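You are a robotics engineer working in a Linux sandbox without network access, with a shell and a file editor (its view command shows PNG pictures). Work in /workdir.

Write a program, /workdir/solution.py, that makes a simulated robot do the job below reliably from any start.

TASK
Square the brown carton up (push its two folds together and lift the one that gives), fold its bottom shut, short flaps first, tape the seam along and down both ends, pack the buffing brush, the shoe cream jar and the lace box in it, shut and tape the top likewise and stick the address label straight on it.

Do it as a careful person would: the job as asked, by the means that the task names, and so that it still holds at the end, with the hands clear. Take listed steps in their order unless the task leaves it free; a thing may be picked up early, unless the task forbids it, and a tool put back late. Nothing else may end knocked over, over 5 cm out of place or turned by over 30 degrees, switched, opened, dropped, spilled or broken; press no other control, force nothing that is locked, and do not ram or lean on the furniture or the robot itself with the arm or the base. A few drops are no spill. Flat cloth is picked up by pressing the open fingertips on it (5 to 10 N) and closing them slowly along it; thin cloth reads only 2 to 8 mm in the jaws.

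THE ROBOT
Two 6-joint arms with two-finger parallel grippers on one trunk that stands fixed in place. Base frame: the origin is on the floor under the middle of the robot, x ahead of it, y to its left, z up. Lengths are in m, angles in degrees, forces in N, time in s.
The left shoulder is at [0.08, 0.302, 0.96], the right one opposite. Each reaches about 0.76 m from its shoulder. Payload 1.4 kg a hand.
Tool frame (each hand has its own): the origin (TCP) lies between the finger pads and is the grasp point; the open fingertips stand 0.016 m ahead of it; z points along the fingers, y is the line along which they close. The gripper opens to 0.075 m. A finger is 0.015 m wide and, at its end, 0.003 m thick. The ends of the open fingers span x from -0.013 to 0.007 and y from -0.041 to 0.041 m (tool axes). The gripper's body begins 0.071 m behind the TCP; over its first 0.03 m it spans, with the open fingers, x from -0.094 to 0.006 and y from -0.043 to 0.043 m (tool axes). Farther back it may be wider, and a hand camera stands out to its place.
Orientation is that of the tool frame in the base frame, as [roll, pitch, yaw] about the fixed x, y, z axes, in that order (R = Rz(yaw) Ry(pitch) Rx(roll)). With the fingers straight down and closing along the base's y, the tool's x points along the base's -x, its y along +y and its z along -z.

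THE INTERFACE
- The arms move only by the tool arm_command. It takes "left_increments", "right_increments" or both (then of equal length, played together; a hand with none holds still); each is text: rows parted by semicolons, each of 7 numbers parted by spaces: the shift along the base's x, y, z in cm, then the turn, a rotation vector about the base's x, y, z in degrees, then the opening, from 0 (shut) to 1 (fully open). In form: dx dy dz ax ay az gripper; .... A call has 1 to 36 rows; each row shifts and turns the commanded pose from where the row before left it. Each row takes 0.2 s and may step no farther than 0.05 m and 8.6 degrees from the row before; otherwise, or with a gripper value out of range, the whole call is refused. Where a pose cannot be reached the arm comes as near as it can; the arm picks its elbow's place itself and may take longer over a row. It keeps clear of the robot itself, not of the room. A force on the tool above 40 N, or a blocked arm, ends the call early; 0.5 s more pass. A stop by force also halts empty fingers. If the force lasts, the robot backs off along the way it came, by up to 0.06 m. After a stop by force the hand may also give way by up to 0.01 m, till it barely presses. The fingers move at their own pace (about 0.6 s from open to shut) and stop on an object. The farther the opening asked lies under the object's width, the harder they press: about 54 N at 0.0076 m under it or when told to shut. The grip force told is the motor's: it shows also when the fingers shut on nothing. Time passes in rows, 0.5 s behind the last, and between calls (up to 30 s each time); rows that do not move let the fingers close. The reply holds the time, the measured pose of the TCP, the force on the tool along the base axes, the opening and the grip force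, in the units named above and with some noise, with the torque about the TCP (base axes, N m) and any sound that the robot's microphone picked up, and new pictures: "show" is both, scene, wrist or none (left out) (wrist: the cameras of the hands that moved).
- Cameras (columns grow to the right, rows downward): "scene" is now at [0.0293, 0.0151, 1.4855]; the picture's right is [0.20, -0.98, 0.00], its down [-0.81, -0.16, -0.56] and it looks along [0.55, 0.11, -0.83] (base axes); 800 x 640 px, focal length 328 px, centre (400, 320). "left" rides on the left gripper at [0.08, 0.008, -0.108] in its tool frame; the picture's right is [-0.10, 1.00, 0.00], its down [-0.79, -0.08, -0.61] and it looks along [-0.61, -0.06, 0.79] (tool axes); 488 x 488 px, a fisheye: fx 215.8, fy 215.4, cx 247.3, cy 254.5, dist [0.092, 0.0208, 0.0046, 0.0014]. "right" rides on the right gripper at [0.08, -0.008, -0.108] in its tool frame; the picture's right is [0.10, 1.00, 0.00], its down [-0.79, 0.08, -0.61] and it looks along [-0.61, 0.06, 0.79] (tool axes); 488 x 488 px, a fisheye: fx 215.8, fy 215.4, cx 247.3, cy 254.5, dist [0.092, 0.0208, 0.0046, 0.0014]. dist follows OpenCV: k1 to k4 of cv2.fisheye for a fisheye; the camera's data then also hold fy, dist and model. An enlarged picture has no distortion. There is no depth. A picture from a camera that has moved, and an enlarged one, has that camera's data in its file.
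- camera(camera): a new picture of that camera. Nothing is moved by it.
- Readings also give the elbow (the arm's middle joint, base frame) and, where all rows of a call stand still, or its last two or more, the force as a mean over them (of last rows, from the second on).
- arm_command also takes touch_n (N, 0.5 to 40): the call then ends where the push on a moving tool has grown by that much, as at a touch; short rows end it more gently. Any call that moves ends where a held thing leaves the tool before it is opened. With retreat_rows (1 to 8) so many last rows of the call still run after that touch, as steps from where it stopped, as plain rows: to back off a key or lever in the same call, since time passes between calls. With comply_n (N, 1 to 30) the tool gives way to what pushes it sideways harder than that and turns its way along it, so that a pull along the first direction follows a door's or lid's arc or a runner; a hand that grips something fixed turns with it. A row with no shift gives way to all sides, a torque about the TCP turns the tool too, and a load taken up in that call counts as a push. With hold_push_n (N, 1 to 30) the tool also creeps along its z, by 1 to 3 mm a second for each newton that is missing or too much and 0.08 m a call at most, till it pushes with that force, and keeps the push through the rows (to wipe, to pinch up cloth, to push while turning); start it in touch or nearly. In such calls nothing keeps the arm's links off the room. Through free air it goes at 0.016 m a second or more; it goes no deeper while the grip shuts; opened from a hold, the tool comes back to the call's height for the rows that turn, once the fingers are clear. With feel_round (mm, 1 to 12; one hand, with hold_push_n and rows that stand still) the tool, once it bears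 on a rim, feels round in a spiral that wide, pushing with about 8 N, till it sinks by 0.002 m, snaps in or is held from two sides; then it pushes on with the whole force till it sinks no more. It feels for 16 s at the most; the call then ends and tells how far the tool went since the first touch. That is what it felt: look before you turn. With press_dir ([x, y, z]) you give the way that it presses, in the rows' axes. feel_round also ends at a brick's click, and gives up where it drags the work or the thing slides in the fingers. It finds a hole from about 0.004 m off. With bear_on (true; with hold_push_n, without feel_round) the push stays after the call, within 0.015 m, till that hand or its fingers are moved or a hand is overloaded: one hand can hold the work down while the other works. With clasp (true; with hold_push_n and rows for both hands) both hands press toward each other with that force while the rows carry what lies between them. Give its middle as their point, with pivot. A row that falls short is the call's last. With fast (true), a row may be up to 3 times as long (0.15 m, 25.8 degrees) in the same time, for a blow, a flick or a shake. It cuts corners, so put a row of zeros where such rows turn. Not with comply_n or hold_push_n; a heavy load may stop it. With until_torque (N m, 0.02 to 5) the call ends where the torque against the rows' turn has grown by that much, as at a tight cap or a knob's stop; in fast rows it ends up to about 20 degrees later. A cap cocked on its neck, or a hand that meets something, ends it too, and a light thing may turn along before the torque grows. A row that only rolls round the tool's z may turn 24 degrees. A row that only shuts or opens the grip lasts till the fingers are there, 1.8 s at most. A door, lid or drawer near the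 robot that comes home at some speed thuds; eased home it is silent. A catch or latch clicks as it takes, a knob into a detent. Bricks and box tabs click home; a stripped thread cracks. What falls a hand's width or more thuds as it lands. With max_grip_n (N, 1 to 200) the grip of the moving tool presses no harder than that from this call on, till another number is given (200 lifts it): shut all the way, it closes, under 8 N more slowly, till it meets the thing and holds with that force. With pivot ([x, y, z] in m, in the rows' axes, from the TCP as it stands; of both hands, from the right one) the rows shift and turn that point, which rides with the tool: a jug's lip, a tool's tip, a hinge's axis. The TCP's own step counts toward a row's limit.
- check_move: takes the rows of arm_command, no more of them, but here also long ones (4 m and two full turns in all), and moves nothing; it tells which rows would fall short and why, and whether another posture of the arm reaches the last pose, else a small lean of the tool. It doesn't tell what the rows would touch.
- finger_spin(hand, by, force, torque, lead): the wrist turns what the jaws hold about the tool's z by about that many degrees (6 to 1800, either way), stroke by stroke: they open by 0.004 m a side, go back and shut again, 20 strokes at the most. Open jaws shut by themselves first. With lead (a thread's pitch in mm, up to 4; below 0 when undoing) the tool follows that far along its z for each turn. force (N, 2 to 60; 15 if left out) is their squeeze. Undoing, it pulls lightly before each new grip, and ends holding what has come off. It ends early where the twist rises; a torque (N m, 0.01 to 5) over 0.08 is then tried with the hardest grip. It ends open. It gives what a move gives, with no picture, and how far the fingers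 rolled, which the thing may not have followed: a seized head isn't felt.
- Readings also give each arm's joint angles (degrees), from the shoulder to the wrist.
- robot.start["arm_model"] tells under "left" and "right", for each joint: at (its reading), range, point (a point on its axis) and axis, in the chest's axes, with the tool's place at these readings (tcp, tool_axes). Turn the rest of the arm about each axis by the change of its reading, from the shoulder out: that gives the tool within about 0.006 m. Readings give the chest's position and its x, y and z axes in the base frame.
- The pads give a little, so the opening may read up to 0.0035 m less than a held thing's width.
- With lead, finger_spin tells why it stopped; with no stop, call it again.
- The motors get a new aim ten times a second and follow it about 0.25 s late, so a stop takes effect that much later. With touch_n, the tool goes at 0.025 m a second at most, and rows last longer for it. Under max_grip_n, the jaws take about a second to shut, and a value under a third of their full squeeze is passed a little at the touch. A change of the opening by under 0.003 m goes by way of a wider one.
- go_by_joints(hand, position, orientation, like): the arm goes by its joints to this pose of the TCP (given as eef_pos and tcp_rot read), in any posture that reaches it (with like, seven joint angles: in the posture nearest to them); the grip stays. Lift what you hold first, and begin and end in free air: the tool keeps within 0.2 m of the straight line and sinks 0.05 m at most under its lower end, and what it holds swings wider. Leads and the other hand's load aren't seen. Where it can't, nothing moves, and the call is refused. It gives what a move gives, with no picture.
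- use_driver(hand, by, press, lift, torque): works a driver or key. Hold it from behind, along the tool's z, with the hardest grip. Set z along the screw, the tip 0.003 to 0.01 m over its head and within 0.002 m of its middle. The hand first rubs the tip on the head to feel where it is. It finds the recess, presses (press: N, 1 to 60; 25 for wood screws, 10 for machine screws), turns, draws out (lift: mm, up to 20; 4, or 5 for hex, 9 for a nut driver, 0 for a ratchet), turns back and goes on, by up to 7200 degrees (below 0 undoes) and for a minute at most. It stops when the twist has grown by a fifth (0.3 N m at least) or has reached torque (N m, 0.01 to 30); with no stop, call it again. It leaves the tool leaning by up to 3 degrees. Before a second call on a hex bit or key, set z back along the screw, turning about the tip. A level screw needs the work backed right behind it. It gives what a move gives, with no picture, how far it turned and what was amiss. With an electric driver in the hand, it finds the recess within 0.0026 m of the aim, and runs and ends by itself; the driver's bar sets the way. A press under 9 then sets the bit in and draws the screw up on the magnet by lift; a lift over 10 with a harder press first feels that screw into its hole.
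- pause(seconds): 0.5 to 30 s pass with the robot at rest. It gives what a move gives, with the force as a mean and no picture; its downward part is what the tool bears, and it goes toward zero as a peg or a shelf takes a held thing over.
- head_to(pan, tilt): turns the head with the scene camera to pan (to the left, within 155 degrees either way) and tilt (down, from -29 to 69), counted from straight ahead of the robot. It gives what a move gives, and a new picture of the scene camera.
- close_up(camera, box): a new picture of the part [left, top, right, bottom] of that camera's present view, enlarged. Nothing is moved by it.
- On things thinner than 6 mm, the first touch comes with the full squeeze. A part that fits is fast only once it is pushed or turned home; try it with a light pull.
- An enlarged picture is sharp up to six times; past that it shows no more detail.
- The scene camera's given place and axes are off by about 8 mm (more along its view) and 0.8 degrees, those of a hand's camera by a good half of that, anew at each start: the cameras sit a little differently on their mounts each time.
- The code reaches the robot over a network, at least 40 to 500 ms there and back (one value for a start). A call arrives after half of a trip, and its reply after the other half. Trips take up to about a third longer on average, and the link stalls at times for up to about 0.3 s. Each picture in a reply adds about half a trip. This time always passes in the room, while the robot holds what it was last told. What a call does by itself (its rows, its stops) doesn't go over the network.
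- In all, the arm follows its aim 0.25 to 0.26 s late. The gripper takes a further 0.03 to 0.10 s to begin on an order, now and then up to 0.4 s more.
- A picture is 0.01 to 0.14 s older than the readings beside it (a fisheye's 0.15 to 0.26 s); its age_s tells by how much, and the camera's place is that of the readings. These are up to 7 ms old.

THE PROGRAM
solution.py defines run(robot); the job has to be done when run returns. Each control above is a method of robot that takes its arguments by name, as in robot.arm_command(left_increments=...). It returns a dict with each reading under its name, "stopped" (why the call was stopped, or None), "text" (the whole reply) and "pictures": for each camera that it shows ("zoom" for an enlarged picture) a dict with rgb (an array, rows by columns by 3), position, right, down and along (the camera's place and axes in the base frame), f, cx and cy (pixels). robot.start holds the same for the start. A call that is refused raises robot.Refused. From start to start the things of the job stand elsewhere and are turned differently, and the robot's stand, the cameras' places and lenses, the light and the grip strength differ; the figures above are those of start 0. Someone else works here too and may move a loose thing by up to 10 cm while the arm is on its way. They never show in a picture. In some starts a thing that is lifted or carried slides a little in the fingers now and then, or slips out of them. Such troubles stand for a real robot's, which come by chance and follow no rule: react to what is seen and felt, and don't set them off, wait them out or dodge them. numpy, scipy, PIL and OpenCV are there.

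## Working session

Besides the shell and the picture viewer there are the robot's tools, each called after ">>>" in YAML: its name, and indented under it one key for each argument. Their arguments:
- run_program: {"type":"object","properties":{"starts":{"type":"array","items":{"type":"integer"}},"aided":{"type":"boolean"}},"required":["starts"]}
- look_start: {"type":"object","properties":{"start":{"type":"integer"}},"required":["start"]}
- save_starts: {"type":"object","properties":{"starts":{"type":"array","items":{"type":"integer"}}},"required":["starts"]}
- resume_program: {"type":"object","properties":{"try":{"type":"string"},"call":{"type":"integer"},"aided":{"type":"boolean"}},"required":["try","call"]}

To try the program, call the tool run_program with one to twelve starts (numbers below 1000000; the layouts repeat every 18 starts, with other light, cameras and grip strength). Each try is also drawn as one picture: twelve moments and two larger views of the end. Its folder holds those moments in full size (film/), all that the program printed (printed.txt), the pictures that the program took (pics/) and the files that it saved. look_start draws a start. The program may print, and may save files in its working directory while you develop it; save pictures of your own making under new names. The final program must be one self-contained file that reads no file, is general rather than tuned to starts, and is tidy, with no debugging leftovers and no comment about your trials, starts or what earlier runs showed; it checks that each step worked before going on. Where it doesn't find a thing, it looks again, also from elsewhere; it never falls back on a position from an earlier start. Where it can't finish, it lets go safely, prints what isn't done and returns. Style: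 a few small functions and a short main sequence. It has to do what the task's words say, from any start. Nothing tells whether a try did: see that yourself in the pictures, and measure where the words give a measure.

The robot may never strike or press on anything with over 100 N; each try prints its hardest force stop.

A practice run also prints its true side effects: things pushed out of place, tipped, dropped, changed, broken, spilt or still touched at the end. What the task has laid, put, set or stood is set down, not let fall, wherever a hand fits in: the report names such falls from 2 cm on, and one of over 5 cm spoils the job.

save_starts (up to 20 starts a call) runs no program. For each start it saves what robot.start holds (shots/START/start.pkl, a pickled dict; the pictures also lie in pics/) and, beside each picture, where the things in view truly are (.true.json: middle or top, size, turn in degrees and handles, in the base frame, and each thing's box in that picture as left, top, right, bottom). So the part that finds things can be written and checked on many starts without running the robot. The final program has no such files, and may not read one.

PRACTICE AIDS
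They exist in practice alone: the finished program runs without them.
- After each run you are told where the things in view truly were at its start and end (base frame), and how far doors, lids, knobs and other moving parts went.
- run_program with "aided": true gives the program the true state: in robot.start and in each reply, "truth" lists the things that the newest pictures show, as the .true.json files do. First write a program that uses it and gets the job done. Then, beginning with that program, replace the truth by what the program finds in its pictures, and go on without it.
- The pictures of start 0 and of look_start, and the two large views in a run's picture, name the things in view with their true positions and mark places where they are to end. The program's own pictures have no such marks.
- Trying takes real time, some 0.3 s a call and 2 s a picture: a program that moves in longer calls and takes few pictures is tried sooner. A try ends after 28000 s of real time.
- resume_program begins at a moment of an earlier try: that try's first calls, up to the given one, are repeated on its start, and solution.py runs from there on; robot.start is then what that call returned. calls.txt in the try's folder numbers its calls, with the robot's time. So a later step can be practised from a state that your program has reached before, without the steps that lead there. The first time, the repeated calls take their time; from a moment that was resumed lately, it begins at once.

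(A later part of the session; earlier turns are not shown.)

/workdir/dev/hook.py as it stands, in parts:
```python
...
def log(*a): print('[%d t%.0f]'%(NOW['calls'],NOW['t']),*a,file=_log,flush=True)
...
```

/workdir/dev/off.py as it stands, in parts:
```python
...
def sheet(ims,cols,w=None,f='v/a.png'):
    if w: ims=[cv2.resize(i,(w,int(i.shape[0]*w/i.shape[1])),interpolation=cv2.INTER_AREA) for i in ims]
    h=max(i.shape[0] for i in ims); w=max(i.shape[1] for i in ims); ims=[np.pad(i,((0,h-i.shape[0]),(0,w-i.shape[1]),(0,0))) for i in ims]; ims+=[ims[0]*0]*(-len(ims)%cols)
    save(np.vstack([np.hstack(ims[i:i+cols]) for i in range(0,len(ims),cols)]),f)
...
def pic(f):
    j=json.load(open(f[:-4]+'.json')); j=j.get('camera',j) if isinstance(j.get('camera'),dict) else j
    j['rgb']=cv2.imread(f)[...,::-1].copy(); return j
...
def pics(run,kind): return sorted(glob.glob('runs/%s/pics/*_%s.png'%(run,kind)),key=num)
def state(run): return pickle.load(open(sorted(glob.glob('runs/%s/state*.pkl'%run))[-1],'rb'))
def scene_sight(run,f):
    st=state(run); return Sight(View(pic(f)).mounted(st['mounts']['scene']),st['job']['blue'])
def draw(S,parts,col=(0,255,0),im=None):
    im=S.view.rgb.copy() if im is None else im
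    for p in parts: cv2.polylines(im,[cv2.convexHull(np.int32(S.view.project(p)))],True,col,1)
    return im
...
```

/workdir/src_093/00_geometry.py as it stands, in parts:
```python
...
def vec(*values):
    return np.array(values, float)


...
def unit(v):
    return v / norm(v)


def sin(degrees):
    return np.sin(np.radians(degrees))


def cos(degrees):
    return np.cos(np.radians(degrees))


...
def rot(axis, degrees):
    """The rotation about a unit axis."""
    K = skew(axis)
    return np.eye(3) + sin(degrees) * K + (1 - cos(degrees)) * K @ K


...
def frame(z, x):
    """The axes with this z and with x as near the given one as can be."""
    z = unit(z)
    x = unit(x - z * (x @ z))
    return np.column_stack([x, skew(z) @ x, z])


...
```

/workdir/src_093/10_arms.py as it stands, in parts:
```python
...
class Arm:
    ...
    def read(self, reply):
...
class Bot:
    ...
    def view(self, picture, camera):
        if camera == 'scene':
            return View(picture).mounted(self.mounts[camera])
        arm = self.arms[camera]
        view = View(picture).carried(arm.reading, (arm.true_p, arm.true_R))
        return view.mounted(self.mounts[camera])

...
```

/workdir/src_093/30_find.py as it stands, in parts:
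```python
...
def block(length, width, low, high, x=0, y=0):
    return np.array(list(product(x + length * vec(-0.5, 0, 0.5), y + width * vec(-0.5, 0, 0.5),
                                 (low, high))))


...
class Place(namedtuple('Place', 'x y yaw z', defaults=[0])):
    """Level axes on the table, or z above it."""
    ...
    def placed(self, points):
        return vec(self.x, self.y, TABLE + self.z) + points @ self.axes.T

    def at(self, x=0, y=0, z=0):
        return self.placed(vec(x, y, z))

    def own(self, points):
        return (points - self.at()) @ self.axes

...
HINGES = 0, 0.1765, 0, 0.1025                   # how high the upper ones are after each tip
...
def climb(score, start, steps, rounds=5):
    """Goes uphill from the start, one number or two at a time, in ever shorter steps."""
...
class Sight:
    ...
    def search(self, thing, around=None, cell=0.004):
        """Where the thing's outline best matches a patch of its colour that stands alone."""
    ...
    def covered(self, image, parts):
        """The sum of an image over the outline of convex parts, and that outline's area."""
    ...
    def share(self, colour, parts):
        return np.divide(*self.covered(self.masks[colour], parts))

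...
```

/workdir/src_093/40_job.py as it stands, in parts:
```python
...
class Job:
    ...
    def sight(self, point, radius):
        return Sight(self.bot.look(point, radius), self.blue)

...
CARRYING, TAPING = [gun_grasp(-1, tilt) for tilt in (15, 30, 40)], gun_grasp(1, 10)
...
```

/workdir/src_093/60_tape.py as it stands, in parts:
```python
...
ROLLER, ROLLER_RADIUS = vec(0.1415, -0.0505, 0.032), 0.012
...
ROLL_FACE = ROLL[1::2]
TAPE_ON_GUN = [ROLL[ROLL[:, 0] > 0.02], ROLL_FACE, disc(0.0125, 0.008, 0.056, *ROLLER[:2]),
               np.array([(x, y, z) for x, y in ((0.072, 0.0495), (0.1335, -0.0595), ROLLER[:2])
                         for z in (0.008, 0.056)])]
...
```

```bash
cd /workdir; cat > /tmp/g1.py <<'E'
exec(open('/workdir/dev/off.py').read())
def zoom_at(run,call):
    calls=open('runs/%s/calls.txt'%run).read().split('\n'); n=sum(1 for c in calls[:call] if 'close_up' in c); return pics(run,'zoom')[n-1]
ims=[pic(zoom_at('093_start2',c))['rgb'] for c in (278,547,544)]+[pic(zoom_at('093_start12',597))['rgb']]
sheet(ims,2,640)
E
python3 /tmp/g1.py; cat src/30_find*
```

```text
# ---------------------------------------------------------------- finding things

def block(length, width, low, high, x=0, y=0):
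    return np.array(list(product(x + length * vec(-0.5, 0, 0.5), y + width * vec(-0.5, 0, 0.5),
                                 (low, high))))


def disc(radius, low, high, x=0, y=0):
    return np.array([(x + radius * cos(a), y + radius * sin(a), z)
                     for a in range(0, 360, 15) for z in (low, high)])


class Place(namedtuple('Place', 'x y yaw z', defaults=[0])):
    """Level axes on the table, or z above it."""

    @property
    def axes(self):
        return rot(Z, self.yaw)

    def placed(self, points):
        return vec(self.x, self.y, TABLE + self.z) + points @ self.axes.T

    def at(self, x=0, y=0, z=0):
        return self.placed(vec(x, y, z))

    def own(self, points):
        return (points - self.at()) @ self.axes

    def towards(self, other, t):
        return Place(*mix(vec(*self), vec(*other), t))

    def near(self, other, distance, degrees):
        return norm(self.own(other.at())[:2]) < distance and abs(self.yaw - other.yaw) < degrees


@dataclass(eq=False)
class Thing:
    name: str
    colour: str
    period: int         # it looks the same after a turn by so much
    parts: list         # convex, and all of that colour
    bulk: list          # blocks that hold all of it
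    ground: str = 'table'       # the colour round the parts


FLAT = Thing('flat carton', 'card', 180, [block(0.254, 0.366, 0.004, 0.0125)],
             [block(0.254, 0.37, 0, 0.0125)])
BRUSH = Thing('buffing brush', 'card', 180, [block(0.117, 0.039, 0.018, 0.033)],
              [block(0.12, 0.042, 0, 0.034)])
JAR = Thing('shoe cream jar', 'lid', 10, [disc(0.0255, 0.028, 0.041)],
            [block(0.048, 0.048, 0, 0.041)])
LACES = Thing('lace box', 'yellow', 180, [block(0.085, 0.045, 0, 0.024)],
              [block(0.085, 0.045, 0, 0.024)])
LABEL = Thing('address label', 'white', 180, [block(0.114, 0.076, 0.075, 0.075)],
              [block(0.118, 0.12, 0, 0.075, 0.026), block(0.114, 0.076, 0.07, 0.075)], 'grey')
GUN = Thing('tape gun', 'red', 360, [disc(0.0365, 0.0555, 0.0555, 0.037, 0.0095),
                                     block(0.128, 0.019, 0.014, 0.044, -0.086, -0.018)],
            [block(0.108, 0.108, 0, 0.058, 0.037, 0.0085), block(0.13, 0.024, 0, 0.046, -0.087, -0.018),
             block(0.08, 0.06, 0, 0.058, 0.115, -0.035)])

HALF_LENGTH, HALF_WIDTH = 0.1136, 0.0785        # of the carton's outside
LONG_HINGE, SHORT_HINGE, FLAP = 0.0765, 0.1117, 0.0765
OPEN_END, SHUT_END = 0.127, 0.055               # how far these are from the walls' middle
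SPRUNG = 53                                     # the fold of a long flap that was shut and let go
HINGES = 0, 0.1765, 0, 0.1025                   # how high the upper ones are after each tip


def lying(far_end, lean):
    """The carton on its side, open towards the robot, its short walls leaning to the left."""
    body = block(OPEN_END + far_end, 2 * HALF_LENGTH, 0, 2 * HALF_WIDTH, (far_end - OPEN_END) / 2)
    return [body + np.outer(body[:, 2], vec(0, sin(lean), cos(lean) - 1)) - Y * HALF_WIDTH * sin(lean)]


def standing(hinge, *folds):
    """The standing carton with its near, far, right and left upper flap folded in so far."""
    parts = [block(2 * HALF_WIDTH, 2 * HALF_LENGTH, 0, hinge + 0.002)]
    for fold, turn in zip(folds, (0, 180, 90, 270)):
        out, half = (SHORT_HINGE, LONG_HINGE) if turn % 180 else (LONG_HINGE, SHORT_HINGE)
        flap = block(0.004, 2 * half, 0, FLAP) @ rot(Y, fold).T + vec(-out, 0, hinge)
        parts.append(flap @ rot(Z, turn).T)
    return parts


def table_blue(view):
    r, g, b = cv2.split(np.float32(view.rgb))
    bluish = (b > 1.15 * r) & (b > 1.02 * g) & (g > 1.05 * r) & (g > 40)
    require(bluish.sum() > 500, 'the table is not in view')
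    return np.median(view.rgb[bluish], 0)


def filled(outlines, shape):
    mask = np.zeros(shape, np.uint8)
    for outline in outlines:
        cv2.fillConvexPoly(mask, cv2.convexHull(np.int32(outline * 16)), 1, shift=4)
    return mask


def climb(score, start, steps, rounds=5):
    """Goes uphill from the start, one number or two at a time, in ever shorter steps."""
    x, best = vec(*start), score(vec(*start))
    single = np.diag(steps)[np.flatnonzero(steps)]
    moves = [*single, *(a + s * b for i, a in enumerate(single[:3]) for b in single[:i]
                        for s in (1, -1))]
    for scale in 0.5 ** np.arange(rounds):
        better = True
        while better:
            better = False
            for move, sign in product(moves, (scale, -scale)):
                while (value := score(x + sign * move)) > best:
                    x, best, better = x + sign * move, value, True
    return x


class Sight:
    """The colours in a view, with the table's blue as the measure of the light."""

    def __init__(self, view, blue=None):
        self.view = view
        blue = table_blue(view) if blue is None else blue
        rgb = cv2.GaussianBlur(view.rgb, (0, 0), 0.8)
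        balanced = np.float32(rgb * vec(0.8, 1, 1.2) / blue)
        hue, sat, value = cv2.split(cv2.cvtColor(balanced, cv2.COLOR_RGB2HSV))
        hue = wrap(hue - 60) + 60
        table = (hue > 170) & (sat > 0.12) & (value > 0.4) & (rgb.min(2) < 225)
        white = (sat < 0.25) & (value > 1.4) & ~table
        card = (hue > 22) & (hue < 48) & (sat > 0.2) & (sat < 0.6) & (value > 0.25)
        tape = (hue > 20) & (hue < 42) & (sat > 0.58)
        red = (abs(hue) < 11) & (sat > 0.35)
        masks = dict(table=table, white=white, card=card, tape=tape, red=red, carton=card | tape,
                     grey=(sat < 0.25) & ~white & ~table,
                     lid=(hue > 9) & (hue < 26) & (sat > 0.17),
                     yellow=(hue > 39) & (hue < 70) & (sat > 0.2) | white)
        self.masks = {name: np.float32(mask) for name, mask in masks.items()}

    def table_top(self):
        """A mask of the table top with all that is on it."""
        blue = cv2.erode(np.uint8(self.masks['table']), np.ones((7, 7)))
        patches = cv2.connectedComponents(blue)[1]
        sizes = np.bincount(patches[patches > 0], minlength=2)
        large = np.argwhere((sizes > 0.1 * sizes.max())[patches])[:, ::-1]
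        require(len(large), 'the table is not in view')
        return np.float32(cv2.dilate(filled([large], blue.shape), np.ones((7, 7))))

    def from_above(self, image, height, cell=0.004):
        """An image redrawn as the plan of a level plane, and the place of each cell."""
        x, y = np.meshgrid(np.arange(0.1, 0.9, cell), np.arange(-0.75, 0.75, cell), indexing='ij')
        points = np.dstack([x, y, np.full_like(x, TABLE + height)])
        pixels = np.float32(self.view.project(points))
        pixels[(points - self.view.position) @ self.view.axes[:, 2] < 0.02] = -1
        return cv2.remap(image, pixels, None, cv2.INTER_LINEAR), points

    def table_edges(self):
        """The x of the table's near edge and the y of its right and its left edge."""
        plan, points = self.from_above(self.table_top(), 0)
        x, y = points[plan > 0.5][:, :2].T
        beside = y[abs(x - 0.48) < 0.02]
        return x[abs(y) < 0.2].min() + 0.008, beside.min(), beside.max()

    def search(self, thing, around=None, cell=0.004):
        """Where the thing's outline best matches a patch of its colour that stands alone."""
        evidence = self.masks[thing.colour] * self.table_top() - 0.8 * self.masks[thing.ground]
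        plan, points = self.from_above(evidence, np.mean([p[:, 2].max() for p in thing.parts]), cell)
        likely = 1 if around is None else norm(around.own(points)[..., :2]) < 0.2
        reach = int(norm(np.vstack(thing.parts)[:, :2]).max() / cell) + 6
        found = []
        for yaw in range(-thing.period // 2, thing.period // 2, 10):
            if around and abs(wrap(yaw - around.yaw, thing.period)) > 60:
                continue
            outlines = [(part @ rot(Z, yaw).T)[:, 1::-1] / cell + reach for part in thing.parts]
            inside = filled(outlines, (2 * reach + 1,) * 2)
            rim = cv2.dilate(inside, np.ones((9, 9))) - cv2.dilate(inside, np.ones((3, 3)))
            kernel = inside / inside.sum() - 0.7 * rim / rim.sum()
            score = likely * cv2.filter2D(plan, -1, kernel, borderType=cv2.BORDER_CONSTANT)
            found.append((score.max(), Place(*points.reshape(-1, 3)[score.argmax(), :2], yaw)))
        return max(found)[1]

    def covered(self, image, parts):
        """The sum of an image over the outline of convex parts, and that outline's area."""
        outlines = [self.view.project(part) for part in parts]
        corners = np.vstack(outlines)
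        low, high = np.int32(np.clip([corners.min(0), corners.max(0) + 2], 0, self.view.size))
        patch = image[low[1]:high[1], low[0]:high[0]]
        if not patch.size:
            return 0, 1
        mask = filled([outline - low for outline in outlines], patch.shape)
        area = cv2.countNonZero(mask)
        return cv2.mean(patch, mask)[0] * area, max(area, 1)

    def share(self, colour, parts):
        return np.divide(*self.covered(self.masks[colour], parts))

    def spill(self, colour, parts):
        """The share of a colour in a band round the outline of the parts."""
        middle = np.vstack(parts).mean(0)
        outer, inner = (self.covered(self.masks[colour], [mix(middle, part, scale) for part in parts])
                        for scale in (1.3, 1.08))
        return (outer[0] - inner[0]) / max(outer[1] - inner[1], 1)

    def fit(self, colour, shape, starts, steps, spread=np.inf):
        """The numbers for which a shape covers most of its colour and least of the table."""
        evidence = self.masks[colour] - 0.2 - 0.6 * self.masks['table']
        weight = 0.004 * self.covered(evidence, shape(vec(*starts[0])))[1]

        def score(x, start):
            stray = np.sum(((x - start) / spread) ** 2) if abs(x[2] - start[2]) < 25 else np.inf
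            return self.covered(evidence, shape(x))[0] - weight * stray

        tops = [climb(lambda x: score(x, start), start, steps) for start in starts]
        return max(tops, key=lambda x: score(x, x))

    def locate(self, thing, around=None):
        """The thing's place, or None if it doesn't show."""
        def shape(x):
            return [Place(*x).placed(part) for part in thing.parts]

        x = self.fit(thing.colour, shape, [self.search(thing, around)[:3]], (0.006, 0.006, 4))
        if self.share(thing.colour, shape(x)) < 0.65 or self.share('table', shape(x)) > 0.1:
            return None
        return Place(x[0], x[1], wrap(x[2], thing.period))
```

View /workdir/v/a.png

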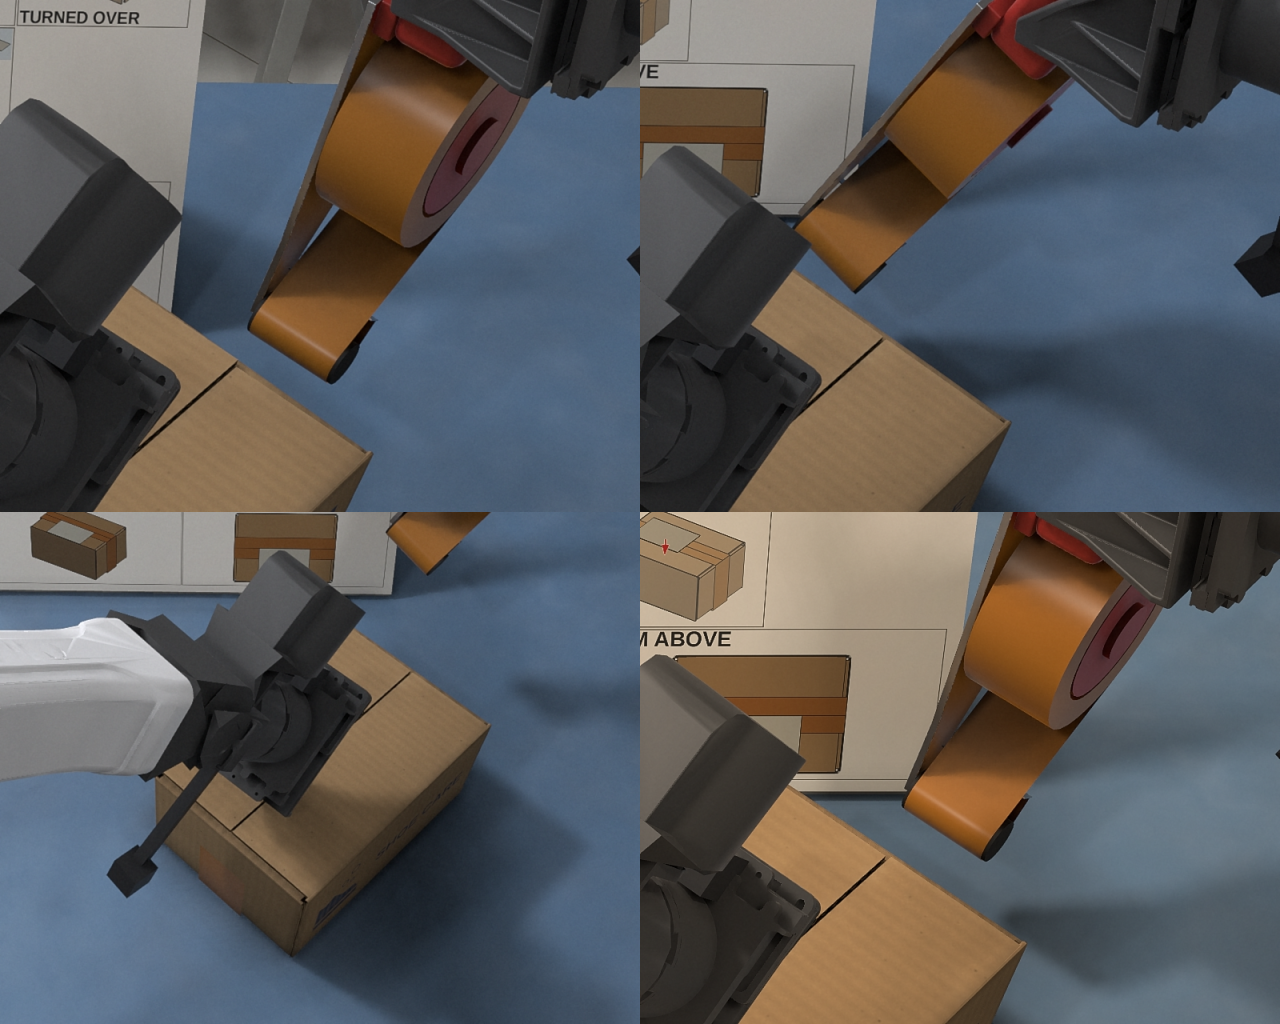

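```bash
cd /workdir; awk '/== 14 /{p=1} p' runs/093_start3/log.txt | cut -c1-220 | head -n 62; echo; awk '/== 26 /{p=1} p' runs/093_start11/log.txt | cut -c1-220 | head -n 12; grep -h "robot's body" runs/0[89]*/log.txt | cut -c1-200 | sort | uniq | head -n 20
```

```text
[391 t645] == 14 lay it on its side real 1180
[392 t645]   carton (386 -45 -2) [90. 90. 90. 90.] 0.98 0.003 spill 0.00 true (391 -50 -2) z866 tilt 90 Kb:90 Kw:90 fb:90 lb:90 lw:90 rb:91 rw:90
[393 t652]       . tip_over:1409 l 373 122 890 lag 2 -1 5 g67 | r 363 -211 890 lag 2 0 4 g67
[394 t653]       . tip_over:1410 l 374 96 852 lag -0 1 2 g67 | r 366 -188 854 lag 0 1 1 g67
[395 t654]       . tip_over:1411 l 370 96 850 lag 3 1 4 g67 | r 365 -185 853 lag 1 -1 2 g67
[396 t656]       . tip_over:1412 l 379 75 854 lag -6 -3 0 g67 | r 365 -162 850 lag 2 1 5 g67
[397 t660]       . tip_over:1416 l 383 75 863 lag -2 -2 1 g67 | r 363 -162 861 lag 6 1 4 g67
[398 t660]   peek turned true (395 -52 -4) z919 tilt 177 Kb:90 Kw:90 fb:90 lb:90 lw:90 rb:90 rw:90 
[399 t662]       . tip_over:1417 l 382 75 835 lag -1 -3 -3 g67 | r 366 -160 841 lag 4 -1 -9 g68
[400 t665]       . tip_over:1418 l 384 106 875 lag -1 1 -0 g67 | r 365 -194 872 lag 3 -1 3 g67
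[401 t669]       . tip_over:1419 l 284 350 961 lag 0 0 0 g67 | r 311 -340 959 lag 2 -0 -2 g67
[402 t669]   carton (344 -42 -1) [90. 90. 90. 90.] 0.91 0.038 spill 0.00 true (395 -48 -3) z895 tilt 180 Kb:90 fb:90 lw:90 rb:90 rw:90
[403 t669]   carton (387 -45 -2) [0.] 0.92 0.016 spill 0.00 true (395 -48 -3) z895 tilt 180 Kb:90 fb:90 lw:90 rb:90 rw:90
[403 t669] == 15 stand it upright real 1223
[404 t669]   carton (387 -45 -2) [0.] 0.92 0.016 spill 0.00 true (395 -48 -3) z895 tilt 180 Kb:90 fb:90 lw:90 rb:90 rw:90
[405 t675]       . tip_over:1409 l 366 124 845 lag 1 -1 2 g67 | r 346 -209 842 lag 6 -1 5 g67
[406 t676]       . tip_over:1410 l 366 98 809 lag -1 -1 -2 g67 | r 349 -184 805 lag 4 -1 2 g67
[407 t677]       . tip_over:1411 l 366 98 808 lag -1 0 -1 g67 | r 353 -185 805 lag 0 -1 2 g67
[408 t680]       . tip_over:1412 l 369 76 804 lag -4 -4 3 g67 | r 353 -164 799 lag 1 4 8 g67
[409 t684]       . tip_over:1416 l 353 77 848 lag 1 -5 5 g67 | r 343 -163 857 lag -0 2 -4 g67
[410 t684]   peek turned true (414 -50 -2) z789 tilt 70 Kb:90 Kw:90 fb:90 lb:90 lw:90 rb:90 rt:3 rw:90 
[411 t686]       . tip_over:1417 l 357 76 842 lag -2 -4 -22 g67 | r 340 -162 851 lag 2 1 -31 g68
[412 t689]       . tip_over:1418 l 357 107 861 lag -1 0 3 g67 | r 338 -195 865 lag 2 -1 -2 g67
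[413 t693]       . tip_over:1419 l 288 352 958 lag -4 -2 2 g67 | r 312 -339 961 lag 1 -1 -4 g67
[414 t693]   carton (378 -44 0) [-1.] 0.93 0.012 spill 0.00 true (346 -49 1) z792 tilt 90 Kb:90 Kw:90 lw:90 rb:90 rw:90
[415 t693]   carton (337 -45 0) [ 1. -2.  2.  1.] 0.97 0.008 spill 0.00 true (346 -49 1) z792 tilt 90 Kb:90 Kw:90 lw:90 rb:90 rw:90
[415 t693] FAILED ('the carton has not turned',) [('<module>', 74), ('run', 2057), ('carry_out', 1943), ('tip_over', 1420), ('see_tipped', 1396)]
[415 t693]  l 288 352 958 lag -4 -2 2 | r 312 -339 961 lag 1 -1 -4
[416 t693] true (346 -49 1) z792 tilt 90 Kb:90 Kw:90 lw:90 rb:90 rw:90
[417 t695]       . back_off:1904 r 310 -324 977 lag 0 -0 1 g67
[418 t696]       . back_off:1905 r 309 -324 998 lag 2 -0 2 g67
[419 t697]       . back_off:1904 l 287 337 974 lag -0 0 -0 g67
[420 t698]       . back_off:1905 l 286 337 1000 lag -0 0 -0 g67
[421 t699]       . retire:1918 r 314 -327 973 lag -2 1 1 g67
[422 t700]       . retire:1918 l 284 335 982 lag -1 0 -5 g67
[423 t700]   carton (379 -44 1) [-0.] 0.94 0.012 spill 0.00 true (346 -49 1) z792 tilt 90 Kb:90 Kw:90 lw:90 rb:90 rw:90
[424 t704]       . tip_over:1409 l 347 123 843 lag 1 -1 4 g67 | r 350 -210 843 lag 2 -1 4 g67
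[425 t705]       . tip_over:1410 l 349 97 806 lag -1 0 1 g67 | r 352 -186 805 lag 1 -0 2 g67
[426 t706]       . tip_over:1411 r 348 -185 804 lag 5 -1 3 g67
[427 t709]       . tip_over:1412 l 354 76 803 lag -4 -4 4 g67 | r 353 -165 800 lag -0 4 7 g67
[428 t713]       . tip_over:1416 l 350 77 846 lag 5 -5 7 g67 | r 340 -164 851 lag 2 3 2 g67
[429 t713]   peek turned true (344 -51 -1) z779 tilt 3 Kb:90 Kw:90 fb:90 lb:90 lw:90 rb:90 rw:90 
[430 t716]       . tip_over:1417 l 348 77 809 lag 7 -5 11 g67 | r 342 -164 813 lag 1 3 7 g67
[431 t718]       . tip_over:1418 l 355 105 861 lag 2 2 2 g67 | r 337 -196 863 lag 3 0 0 g67
[432 t723]       . tip_over:1419 l 287 348 958 lag -3 2 2 g67 | r 314 -341 962 lag -1 1 -4 g67
[433 t723]   carton (407 -48 -3) [0.] 0.94 0.021 spill 0.00 true (341 -49 -2) z742 tilt 0 Kb:90 Kw:90 lb:90 lw:90 rb:90 rw:90
[434 t723]   carton (360 -45 -2) [ 0. -5.  4.  3.] 0.95 0.019 spill 0.00 true (341 -49 -2) z742 tilt 0 Kb:90 Kw:90 lb:90 lw:90 rb:90 rw:90
[434 t723] == 16 pack the buffing brush real 1317
[435 t726]       . hover:990 l 400 376 858 lag 0 -1 -2 g68
[436 t726]       . hover:991 l 400 376 822 lag 0 -1 -1 g68
[437 t727]       . look_down:978 l 397 374 819 lag 3 1 2 g68
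[439 t728]   locate buffing brush wrist (397 375 -15) 0.99 0.00 true (404 368 -15) z757 tilt 0
[440 t730]       . take:1006 l 394 374 760 lag 3 1 1 g68
[441 t731]       . take:1007 l 394 374 759 lag 3 1 2 g68
[442 t733]       . take:1009 l 395 375 760 lag 3 1 1 g42
[444 t736]       . take:1015 l 395 374 853 lag 2 1 3 g42
[444 t736]   picked buffing brush gap 0.0415
[445 t736]   carton (361 -45 -2) [ 0. -5.  4.  3.] 0.95 0.019 spill 0.00 true (341 -49 -2) z742 tilt 0 Kb:90 Kw:90 lw:90 rb:90 rw:90
[446 t740]       . pack:1202 l 360 240 967 lag 0 0 3 g42
[447 t742]       . pack:1203 l 350 -44 963 lag 1 -1 2 g42
[448 t743]       . pack:1205 l 352 -46 965 lag -1 1 0 g42
[449 t745]       . pack:1207 l 414 -62 921 lag -19 15 -71 g42 off 73/10

[672 t1166] == 26 put the tape gun back real 2027
[673 t1166]   carton (451 -113 46) [90. 90. 90. 90.] 0.78 0.007 spill 0.02 true (449 -111 46) z792 tilt 90 Kt:90 Kw:90 ft:90 lb:90 lt:91 lw:90 rt:90 rw:90
[674 t1173]   >> ["left hand out of reach, approached as far as the arm can: row 24 (row 24: the arm would meet the robot's body; short by 0.017 m and 1.0 degrees)"]
[674 t1173] FAILED ('a pose was out of reach',) [('together', 343), ('go', 330)]
[674 t1173]  l 310 -50 800 lag 0 0 0 | r 510 -241 790 lag 0 0 0
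[675 t1173] true (449 -111 46) z792 tilt 90 Kt:90 Kw:90 ft:90 lb:90 lt:91 lw:90 rt:90 rw:90
[676 t1174]       . back_off:1904 r 512 -251 802 lag -1 -0 0 g30
[677 t1176]       . back_off:1905 r 508 -269 847 lag 5 -3 10 g30
[678 t1177]       . back_off:1904 l 301 -47 812 lag -1 -0 0 g30
[679 t1178]       . back_off:1905 l 284 -43 862 lag -3 -0 5 g30
[680 t1183]       . retire:1918 r 303 -329 983 lag -3 4 -9 g30
[681 t1187]       . retire:1918 l 308 331 980 lag -0 3 -9 g30
[570 t1018]   >> ["left hand out of reach, approached as far as the arm can: row 22 (row 22: the arm would meet the robot's body; short by 0.01 m and 0.0 degrees)"]
[580 t1037]   >> ["left hand out of reach, approached as far as the arm can: row 21 (row 21: the arm would meet the robot's body; short by 0.005 m and 0.0 degrees)"]
[590 t1055]   >> ["left hand out of reach, approached as far as the arm can: row 21 (row 21: the arm would meet the robot's body; short by 0.01 m and 0.0 degrees)"]
[674 t1173]   >> ["left hand out of reach, approached as far as the arm can: row 24 (row 24: the arm would meet the robot's body; short by 0.017 m and 1.0 degrees)"]
```

```bash
cd /workdir; cat > /tmp/t1.py <<'E'
exec(open('/workdir/dev/off.py').read())
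import re
def zoom_at(run,call):
    calls=open('runs/%s/calls.txt'%run).read().split('\n'); n=sum(1 for c in calls[:call] if 'close_up' in c); return pics(run,'zoom')[n-1]
def looks(run,step):
    L=open('runs/%s/log.txt'%run).read().split('\n'); i=[k for k,l in enumerate(L) if '== %d '%step in l]; j=[k for k,l in enumerate(L) if '== %d '%(step+1) in l]
    if not i or not j: return []
    return [l for l in L[i[0]:j[0]] if '  carton (' in l]
if __name__=='__main__':
    ims=[]
    for run in ('093_start3','093_start4','093_start12','093_start16'):
        for step,k in ((6,0),(6,-1),(14,0),(14,-1),(15,-1 if run!='093_start3' else 2)):
            l=looks(run,step)[k]; ims.append(pic(zoom_at(run,int(l[1:].split()[0])))['rgb'])
    sheet(ims,5,380)
E
python3 /tmp/t1.py
```

```text
(no output)
```

View /workdir/v/a.png

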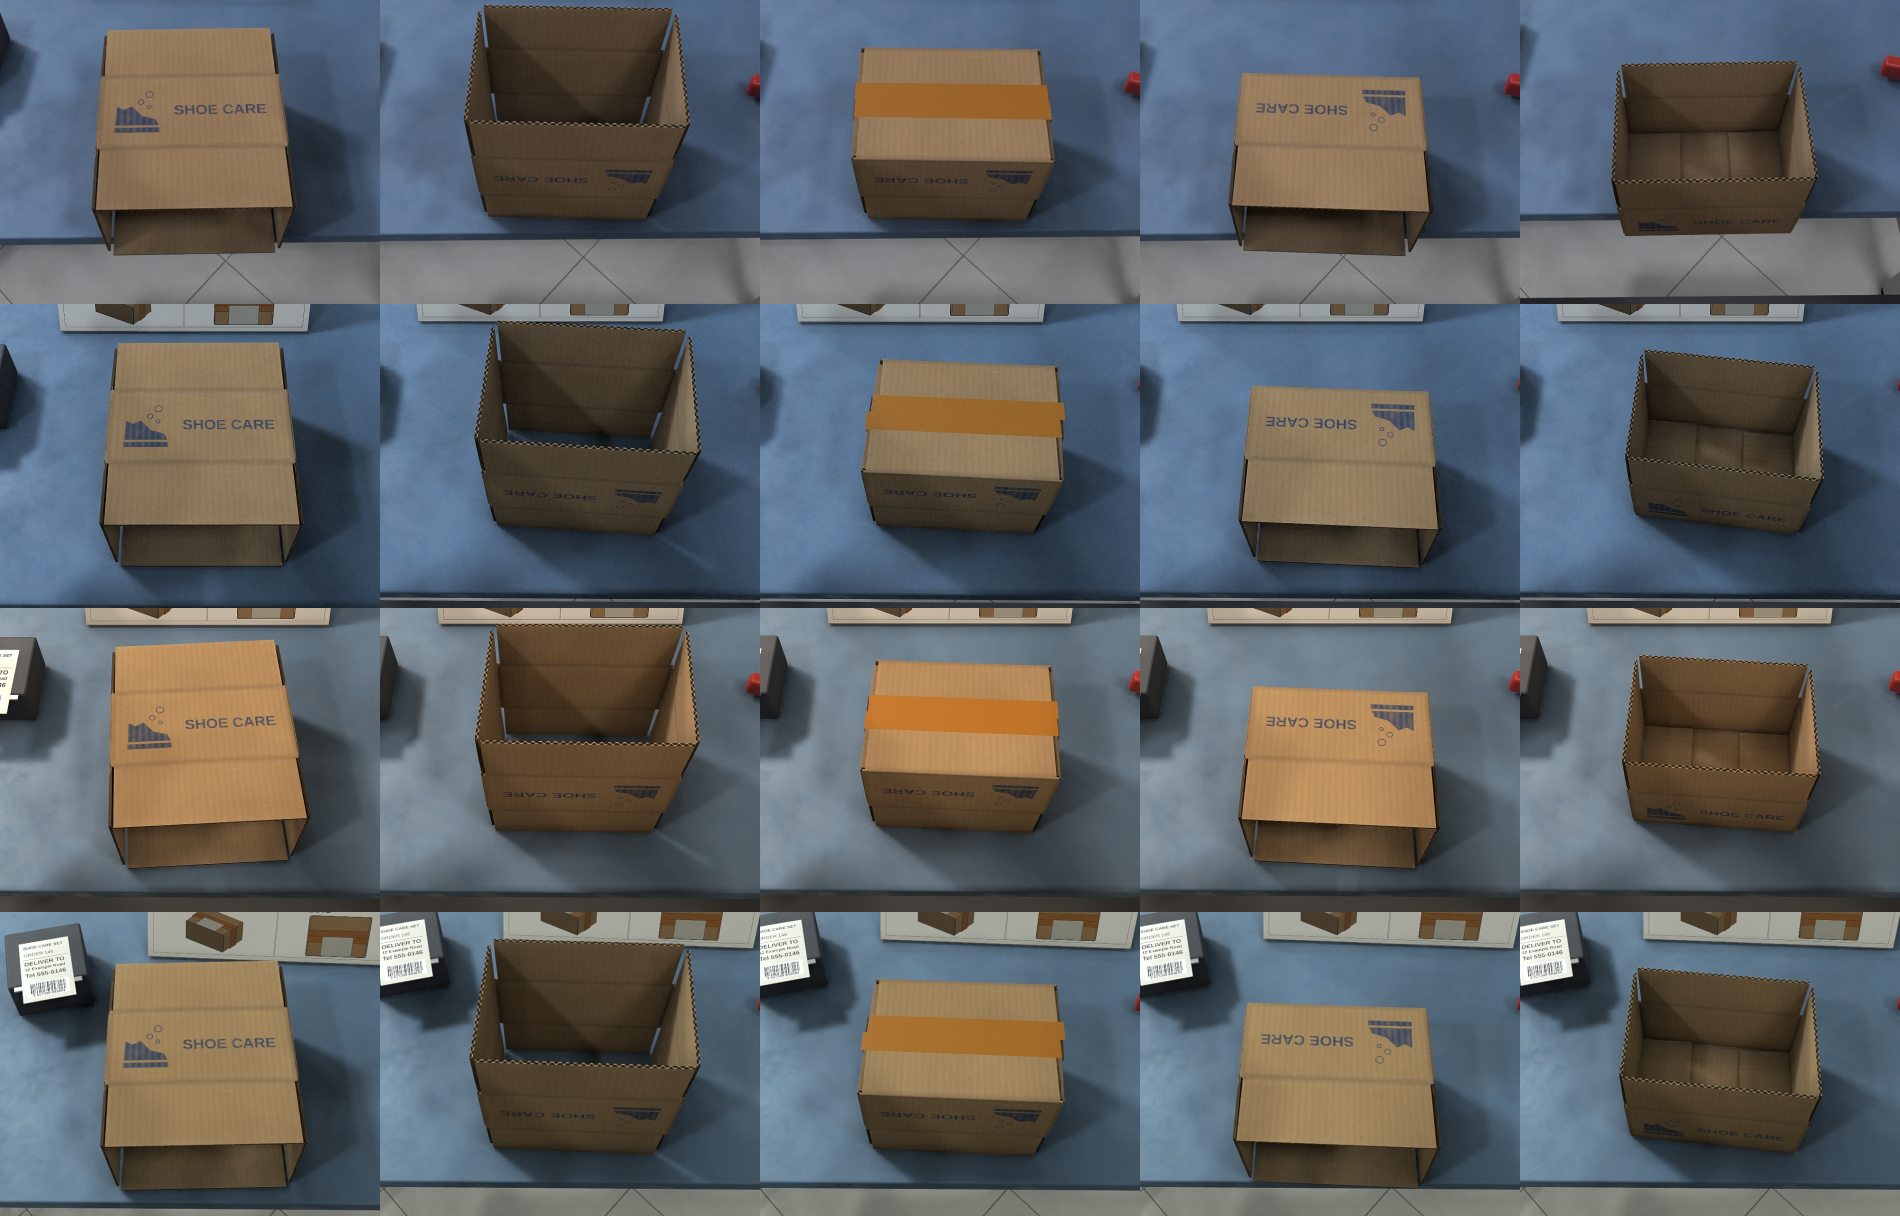

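```bash
cd /workdir; cat > /tmp/t2.py <<'E'
__name__='x'; exec(open('/tmp/t1.py').read())
R={}
for d in sorted(glob.glob('runs/07[1-9]_*')+glob.glob('runs/080_*')+glob.glob('runs/093_*')):
    run=d[5:]
    try: L=open('runs/%s/log.txt'%run).read().split('\n')
    except: continue
    if not L[0].startswith(('[0 ','[1 ')): continue
    for name,step,k in (('lie0',6,0),('stand1',7,0),('shut',14,0),('lie2',15,0),('stand3',15,-1)):
        ls=looks(run,step)
        if not ls: continue
        l=ls[k]; c=[float(v) for v in re.search(r'carton \(([^)]*)\)',l)[1].split()]; at=Place(c[0]/1e3,c[1]/1e3,c[2])
        S=scene_sight(run,zoom_at(run,int(l[1:].split()[0]))); blue=state(run)['job']['blue']
        top={'lie0':.157,'stand1':.253,'shut':.18,'lie2':.157,'stand3':.179}[name]
        part=[at.placed(block(0.1,0.16,top,top,-0.02*(name=='lie2')))]
        val=cv2.cvtColor(np.float32(S.view.rgb*vec(0.8,1,1.2)/blue),cv2.COLOR_RGB2HSV)[...,2].copy()
        R.setdefault(name,[]).append((np.divide(*S.covered(val,part)),S.share('tape',part),S.share('card',part),run))
for k,v in R.items():
    a=np.array([x[:3] for x in v]); print(k,len(v),'value',np.percentile(a[:,0],(0,5,50,95,100)).round(2),'tape',np.percentile(a[:,1],(0,5,50,95,100)).round(2),'card',np.percentile(a[:,2],(0,5,50,95,100)).round(2), max(v)[3],min(v)[3])
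E
python3 /tmp/t2.py
```

```text
lie0 29 value [1.13 1.16 1.28 1.39 1.45] tape [0. 0. 0. 0. 0.] card [0.89 0.9  0.9  0.92 0.92] 093_start4 093_start5
stand1 29 value [0.52 0.54 0.57 0.63 0.64] tape [0.   0.   0.   0.   0.01] card [0.99 0.99 0.99 1.   1.  ] 074_start14 080_start0
shut 21 value [1.25 1.31 1.41 1.52 1.59] tape [0.47 0.47 0.47 0.48 0.48] card [0.52 0.53 0.53 0.53 0.53] 093_start4 080_start0
lie2 21 value [1.19 1.25 1.33 1.44 1.48] tape [0. 0. 0. 0. 0.] card [0.91 0.92 0.92 0.93 0.93] 093_start4 080_start0
stand3 21 value [0.54 0.56 0.61 1.22 1.34] tape [0.   0.   0.   0.02 0.02] card [0.93 0.96 0.99 1.   1.  ] 075_start10 080_start0
```

```bash
cd /workdir; cat > /tmp/t3.py <<'E'
__name__='x'; exec(open('/tmp/t1.py').read())
R={}
for d in sorted(glob.glob('runs/07[1-9]_*')+glob.glob('runs/080_*')+glob.glob('runs/093_*')):
    run=d[5:]
    try: L=open('runs/%s/log.txt'%run).read().split('\n')
    except: continue
    if not L[0].startswith(('[0 ','[1 ')): continue
    for name,step,k in (('lie0',6,0),('stand1',7,0),('shut',14,0),('lie2',15,0),('stand3',15,-1)):
        ls=looks(run,step)
        if not ls: continue
        l=ls[k]; c=[float(v) for v in re.search(r'carton \(([^)]*)\)',l)[1].split()]; at=Place(c[0]/1e3,c[1]/1e3,c[2])
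        S=scene_sight(run,zoom_at(run,int(l[1:].split()[0]))); blue=state(run)['job']['blue']
        val=cv2.cvtColor(np.float32(S.view.rgb*vec(0.8,1,1.2)/blue),cv2.COLOR_RGB2HSV)[...,2].copy()
        S.masks['lit']=S.masks['card']*(val>0.9)
        for dx in (-0.04,0,0.04):
            part=[at.placed(block(0.18,0.16,0.17,0.17,dx))]
            whole=S.share('carton',part)
            R.setdefault(name,[]).append((S.share('lit',part)/whole,S.share('tape',part)/whole,whole,run))
for k,v in R.items():
    a=np.array([x[:3] for x in v]); print(k,len(v),'lit',np.percentile(a[:,0],(0,5,50,85,95,100)).round(2),'tape',np.percentile(a[:,1],(0,5,50,95,100)).round(2),'carton',np.percentile(a[:,2],(0,5,50,95,100)).round(2), max(v)[3],min(v)[3])
print([x for x in R['stand3'] if x[0]>0.3])
E
python3 /tmp/t3.py; awk '/== 15 /{p=1} /== 16 /{p=0} p' runs/075_start10/log.txt | cut -c1-200 | grep -v '  \. '
```

```text
lie0 87 lit [0.99 0.99 1.   1.   1.   1.  ] tape [0. 0. 0. 0. 0.] carton [0.86 0.87 0.95 0.96 0.96] 093_start15 074_start14
stand1 87 lit [0.01 0.01 0.01 0.01 0.01 0.01] tape [0.   0.   0.   0.01 0.01] carton [0.89 0.9  0.95 1.   1.  ] 093_start4 080_start0
shut 63 lit [0.4  0.4  0.62 0.64 0.64 0.64] tape [0.24 0.24 0.27 0.37 0.37] carton [0.78 0.78 0.97 0.98 0.98] 093_start8 093_start8
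lie2 63 lit [0.98 0.99 1.   1.   1.   1.  ] tape [0. 0. 0. 0. 0.] carton [0.5  0.52 0.74 0.93 0.93] 093_start15 075_start10
stand3 63 lit [0.   0.01 0.01 0.04 0.91 1.  ] tape [0.   0.   0.   0.01 0.08] carton [0.77 0.78 0.97 0.99 1.  ] 075_start10 080_start0
[(np.float64(0.6958411970881639), np.float64(0.0016738563853689224), np.float64(0.9485327025126271), '075_start10'), (np.float64(0.9324374215461861), np.float64(0.0018336656083093358), np.float64(0.9567756596686644), '075_start10'), (np.float64(0.9970817769477053), np.float64(0.0), np.float64(0.7778253369132392), '075_start10'), (np.float64(0.6679023898646704), np.float64(0.08260149726461273), np.float64(0.951767607563716), '093_start3'), (np.float64(0.9355955127695122), np.float64(0.0), np.float64(0.9469956677340365), '093_start3'), (np.float64(0.9959818650546716), np.float64(0.0), np.float64(0.7740847784200385), '093_start3')]
[370 t684] == 15 stand it upright real 942
[371 t684]   carton (364 -46 0) [2.] 0.94 0.021 spill -0.00 true (374 -41 1) z895 tilt 180 Kb:90 fb:90 lb:90 lw:89 rw:89
[373 t691]   !! limit left [ 13.  42. 162. -88.  57.  99.] 363 93 818
[377 t700]   >> ['the left forearm leant on something, up to 7 N']
[380 t709]   carton (320 -44 1) [ 0. -6.  6.  2.] 0.95 0.016 spill 0.00 true (378 -39 2) z895 tilt 180 Kb:90 fb:90 lb:90 lw:89 rw:89
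```

```bash
cd /workdir; cat > /tmp/g2.py <<'E'
__name__='x'; exec(open('/tmp/t1.py').read())
def see(sight,roller,axes):
    ray=unit(roller-sight.view.position); across=frame(ray,Z)[:,:2]
    orange=(sight.masks['tape']+sight.masks['carton'])/2-0.45
    evidence=orange-0.5*sight.masks['table']
    held=roller+axes@(TAPING.p-ROLLER)
    def placed(parts,x):
        return [held+across@x[:2]+(part-TAPING.p)@(axes@rot(Y,x[2])).T for part in parts]
    def score(x):
        return sight.covered(evidence,placed(TAPE_ON_GUN,x))[0]-2*sight.covered(orange,placed([ROLL_FACE],x))[0]-np.sum((x/(0.0007,0.0007,0.7))**2)
    x=max((climb(score,(0,0,pitch),(0.005,0.005,2)) for pitch in (-8,0,8,16,24)),key=score)
    return x,placed([ROLLER],x)[0],sight.share('carton',placed(TAPE_ON_GUN,x)),placed(TAPE_ON_GUN,x),score(x)
ims=[]
for d in sorted(glob.glob('runs/093_*')):
    run=d[5:]; L=open(d+'/log.txt').read().split('\n')
    for i,l in enumerate(L):
        if '  gun ' in l:
            call=int(l[1:].split()[0]); roller=vec(*map(float,re.search(r' r (\S+) (\S+) (\S+) lag',L[i-1]).groups()))/1e3
            cl=[x for x in L[:i] if '  carton (' in x][-1]; c=[float(v) for v in re.search(r'carton \(([^)]*)\)',cl)[1].split()]; lid=Place(c[0]/1e3,c[1]/1e3,c[2],HINGES[1 if call<400 else 3])
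            axes=lid.axes@frame(-X,-vec(0,cos(88),sin(88)))
            S=scene_sight(run,zoom_at(run,call)); t=time.time(); x,p,sh,parts,sc=see(S,roller,axes)
            print(run,(x*(1e3,1e3,1)).round(1),(lid.own(p)*1e3).round(),'%.2f %.0f %.1fs'%(sh,sc,time.time()-t),l[l.index('pitch'):])
            if abs(x[2])>3: ims.append(draw(S,parts))
sheet(ims,3,600)
E
python3 /tmp/g2.py
```

```text
093_start11 [4.1 1.6 0.4] [   1. -178.  -32.] 0.71 25038 0.5s pitch 0.5 now 0 -178 -31 true 0 -181 -32 tilt [ 0.1 -0.3  0.3]
093_start11 [3.8 3.8 0.5] [   0. -177.  -30.] 0.67 19206 0.3s pitch 0.1 now -1 -176 -30 true -3 -175 -31 tilt [-0.   0.2  0.5]
093_start12 [1.6 3.8 0.9] [  -0. -176.  -32.] 0.70 28759 0.4s pitch 0.7 now 0 -176 -32 true -0 -175 -32 tilt [ 0.1 -0.7  0.7]
093_start12 [ 4.4 -0.6  0.5] [   3. -178.  -30.] 0.67 23828 0.3s pitch 0.6 now 2 -179 -29 true 2 -178 -28 tilt [-0.   0.   1.4]
093_start14 [ 1.6  4.1 -0.1] [  -6. -174.  -33.] 0.70 28011 0.5s pitch 0.4 now -4 -174 -33 true -4 -175 -32 tilt [ 0.1 -0.4  0.2]
093_start14 [1.6 2.8 5.9] [  18. -175.  -31.] 0.70 17610 0.4s pitch 5.7 now 15 -172 -28 true 14 -172 -29 tilt [-0.   0.1  0.2]
093_start15 [0.  5.9 0.5] [  -3. -176.  -34.] 0.72 28071 0.3s pitch 0.7 now -4 -175 -33 true -5 -176 -34 tilt [-0.   0.1  0.7]
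093_start15 [ 2.8  2.5 -0.2] [  -4. -178.  -33.] 0.66 21817 0.4s pitch 0.3 now -3 -178 -32 true -6 -175 -32 tilt [ 0.  -0.1  0.7]
093_start16 [ 2.5  2.8 -0.1] [  -4. -176.  -32.] 0.71 30674 0.5s pitch 0.3 now -3 -176 -32 true 2 -183 -32 tilt [ 0.  -0.2  0.7]
093_start16 [2.8 2.5 0.2] [  -0. -175.  -34.] 0.70 24679 0.4s pitch 0.5 now -3 -175 -33 true -6 -175 -34 tilt [ 0.1 -0.7  0.8]
093_start17 [-0.   1.6  4.5] [  12. -173.  -35.] 0.72 27389 0.4s pitch 5.0 now 12 -171 -32 true 12 -179 -36 tilt [ 0.1 -0.5  0.3]
093_start17 [2.5 1.3 0. ] [  -3. -175.  -34.] 0.67 22823 0.4s pitch 0.5 now -2 -176 -34 true -3 -178 -35 tilt [ 0.1 -0.3  0.7]
093_start2 [1.6 2.5 0.2] [  -1. -176.  -31.] 0.71 26743 0.5s pitch 0.5 now -2 -176 -31 true -1 -173 -30 tilt [ 0.  -0.   0.3]
093_start2 [ -1.3 -12.5  18. ] [  69. -165.  -32.] 0.79 14916 0.3s pitch 0.9 now 55 -214 13 true 63 -165 -31 tilt [-3.2 17.1  0.7]
093_start3 [0.6 2.5 0.9] [   0. -177.  -32.] 0.77 29205 0.4s pitch 0.7 now 1 -176 -31 true 2 -175 -32 tilt [ 0.  -0.2  0.8]
093_start4 [3.4 0.6 0.4] [   2. -176.  -30.] 0.71 28581 0.5s pitch 0.5 now 1 -175 -30 true 1 -176 -30 tilt [ 0.  -0.1  0.4]
093_start4 [ 4.4 -2.5  0. ] [   2. -176.  -34.] 0.66 23173 0.4s pitch 0.5 now 2 -176 -33 true -1 -177 -33 tilt [ 0.  -0.3  0.9]
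093_start5 [ 3.1 -0.6  0. ] [   3. -178.  -30.] 0.69 28645 0.4s pitch 0.3 now 2 -177 -30 true 3 -176 -31 tilt [ 0.  -0.1  0. ]
093_start5 [ 2.5 -0.3  0. ] [   2. -179.  -32.] 0.67 21948 0.5s pitch 0.5 now 1 -178 -32 true -1 -175 -33 tilt [-0.   0.1  0.5]
093_start8 [ 3.4  5.6 -0.1] [  -6. -178.  -30.] 0.73 27914 0.6s pitch 0.4 now -4 -177 -30 true -5 -177 -31 tilt [-0.   0.2  0.5]
093_start8 [ 3.1  1.9 -0.8] [  -7. -175.  -36.] 0.67 23935 0.4s pitch 0.3 now -7 -174 -37 true -11 -171 -37 tilt [ 0.  -0.2  1. ]
093_start9 [ 3.1  2.2 -0.1] [  -4. -177.  -31.] 0.72 29012 0.4s pitch 0.1 now -3 -176 -31 true -2 -180 -32 tilt [-0.   0.   1.2]
093_start9 [3.1 2.8 0.4] [  -2. -176.  -29.] 0.65 21668 0.5s pitch 0.7 now -1 -175 -29 true -3 -175 -29 tilt [-0.1  0.3  0.8]
```

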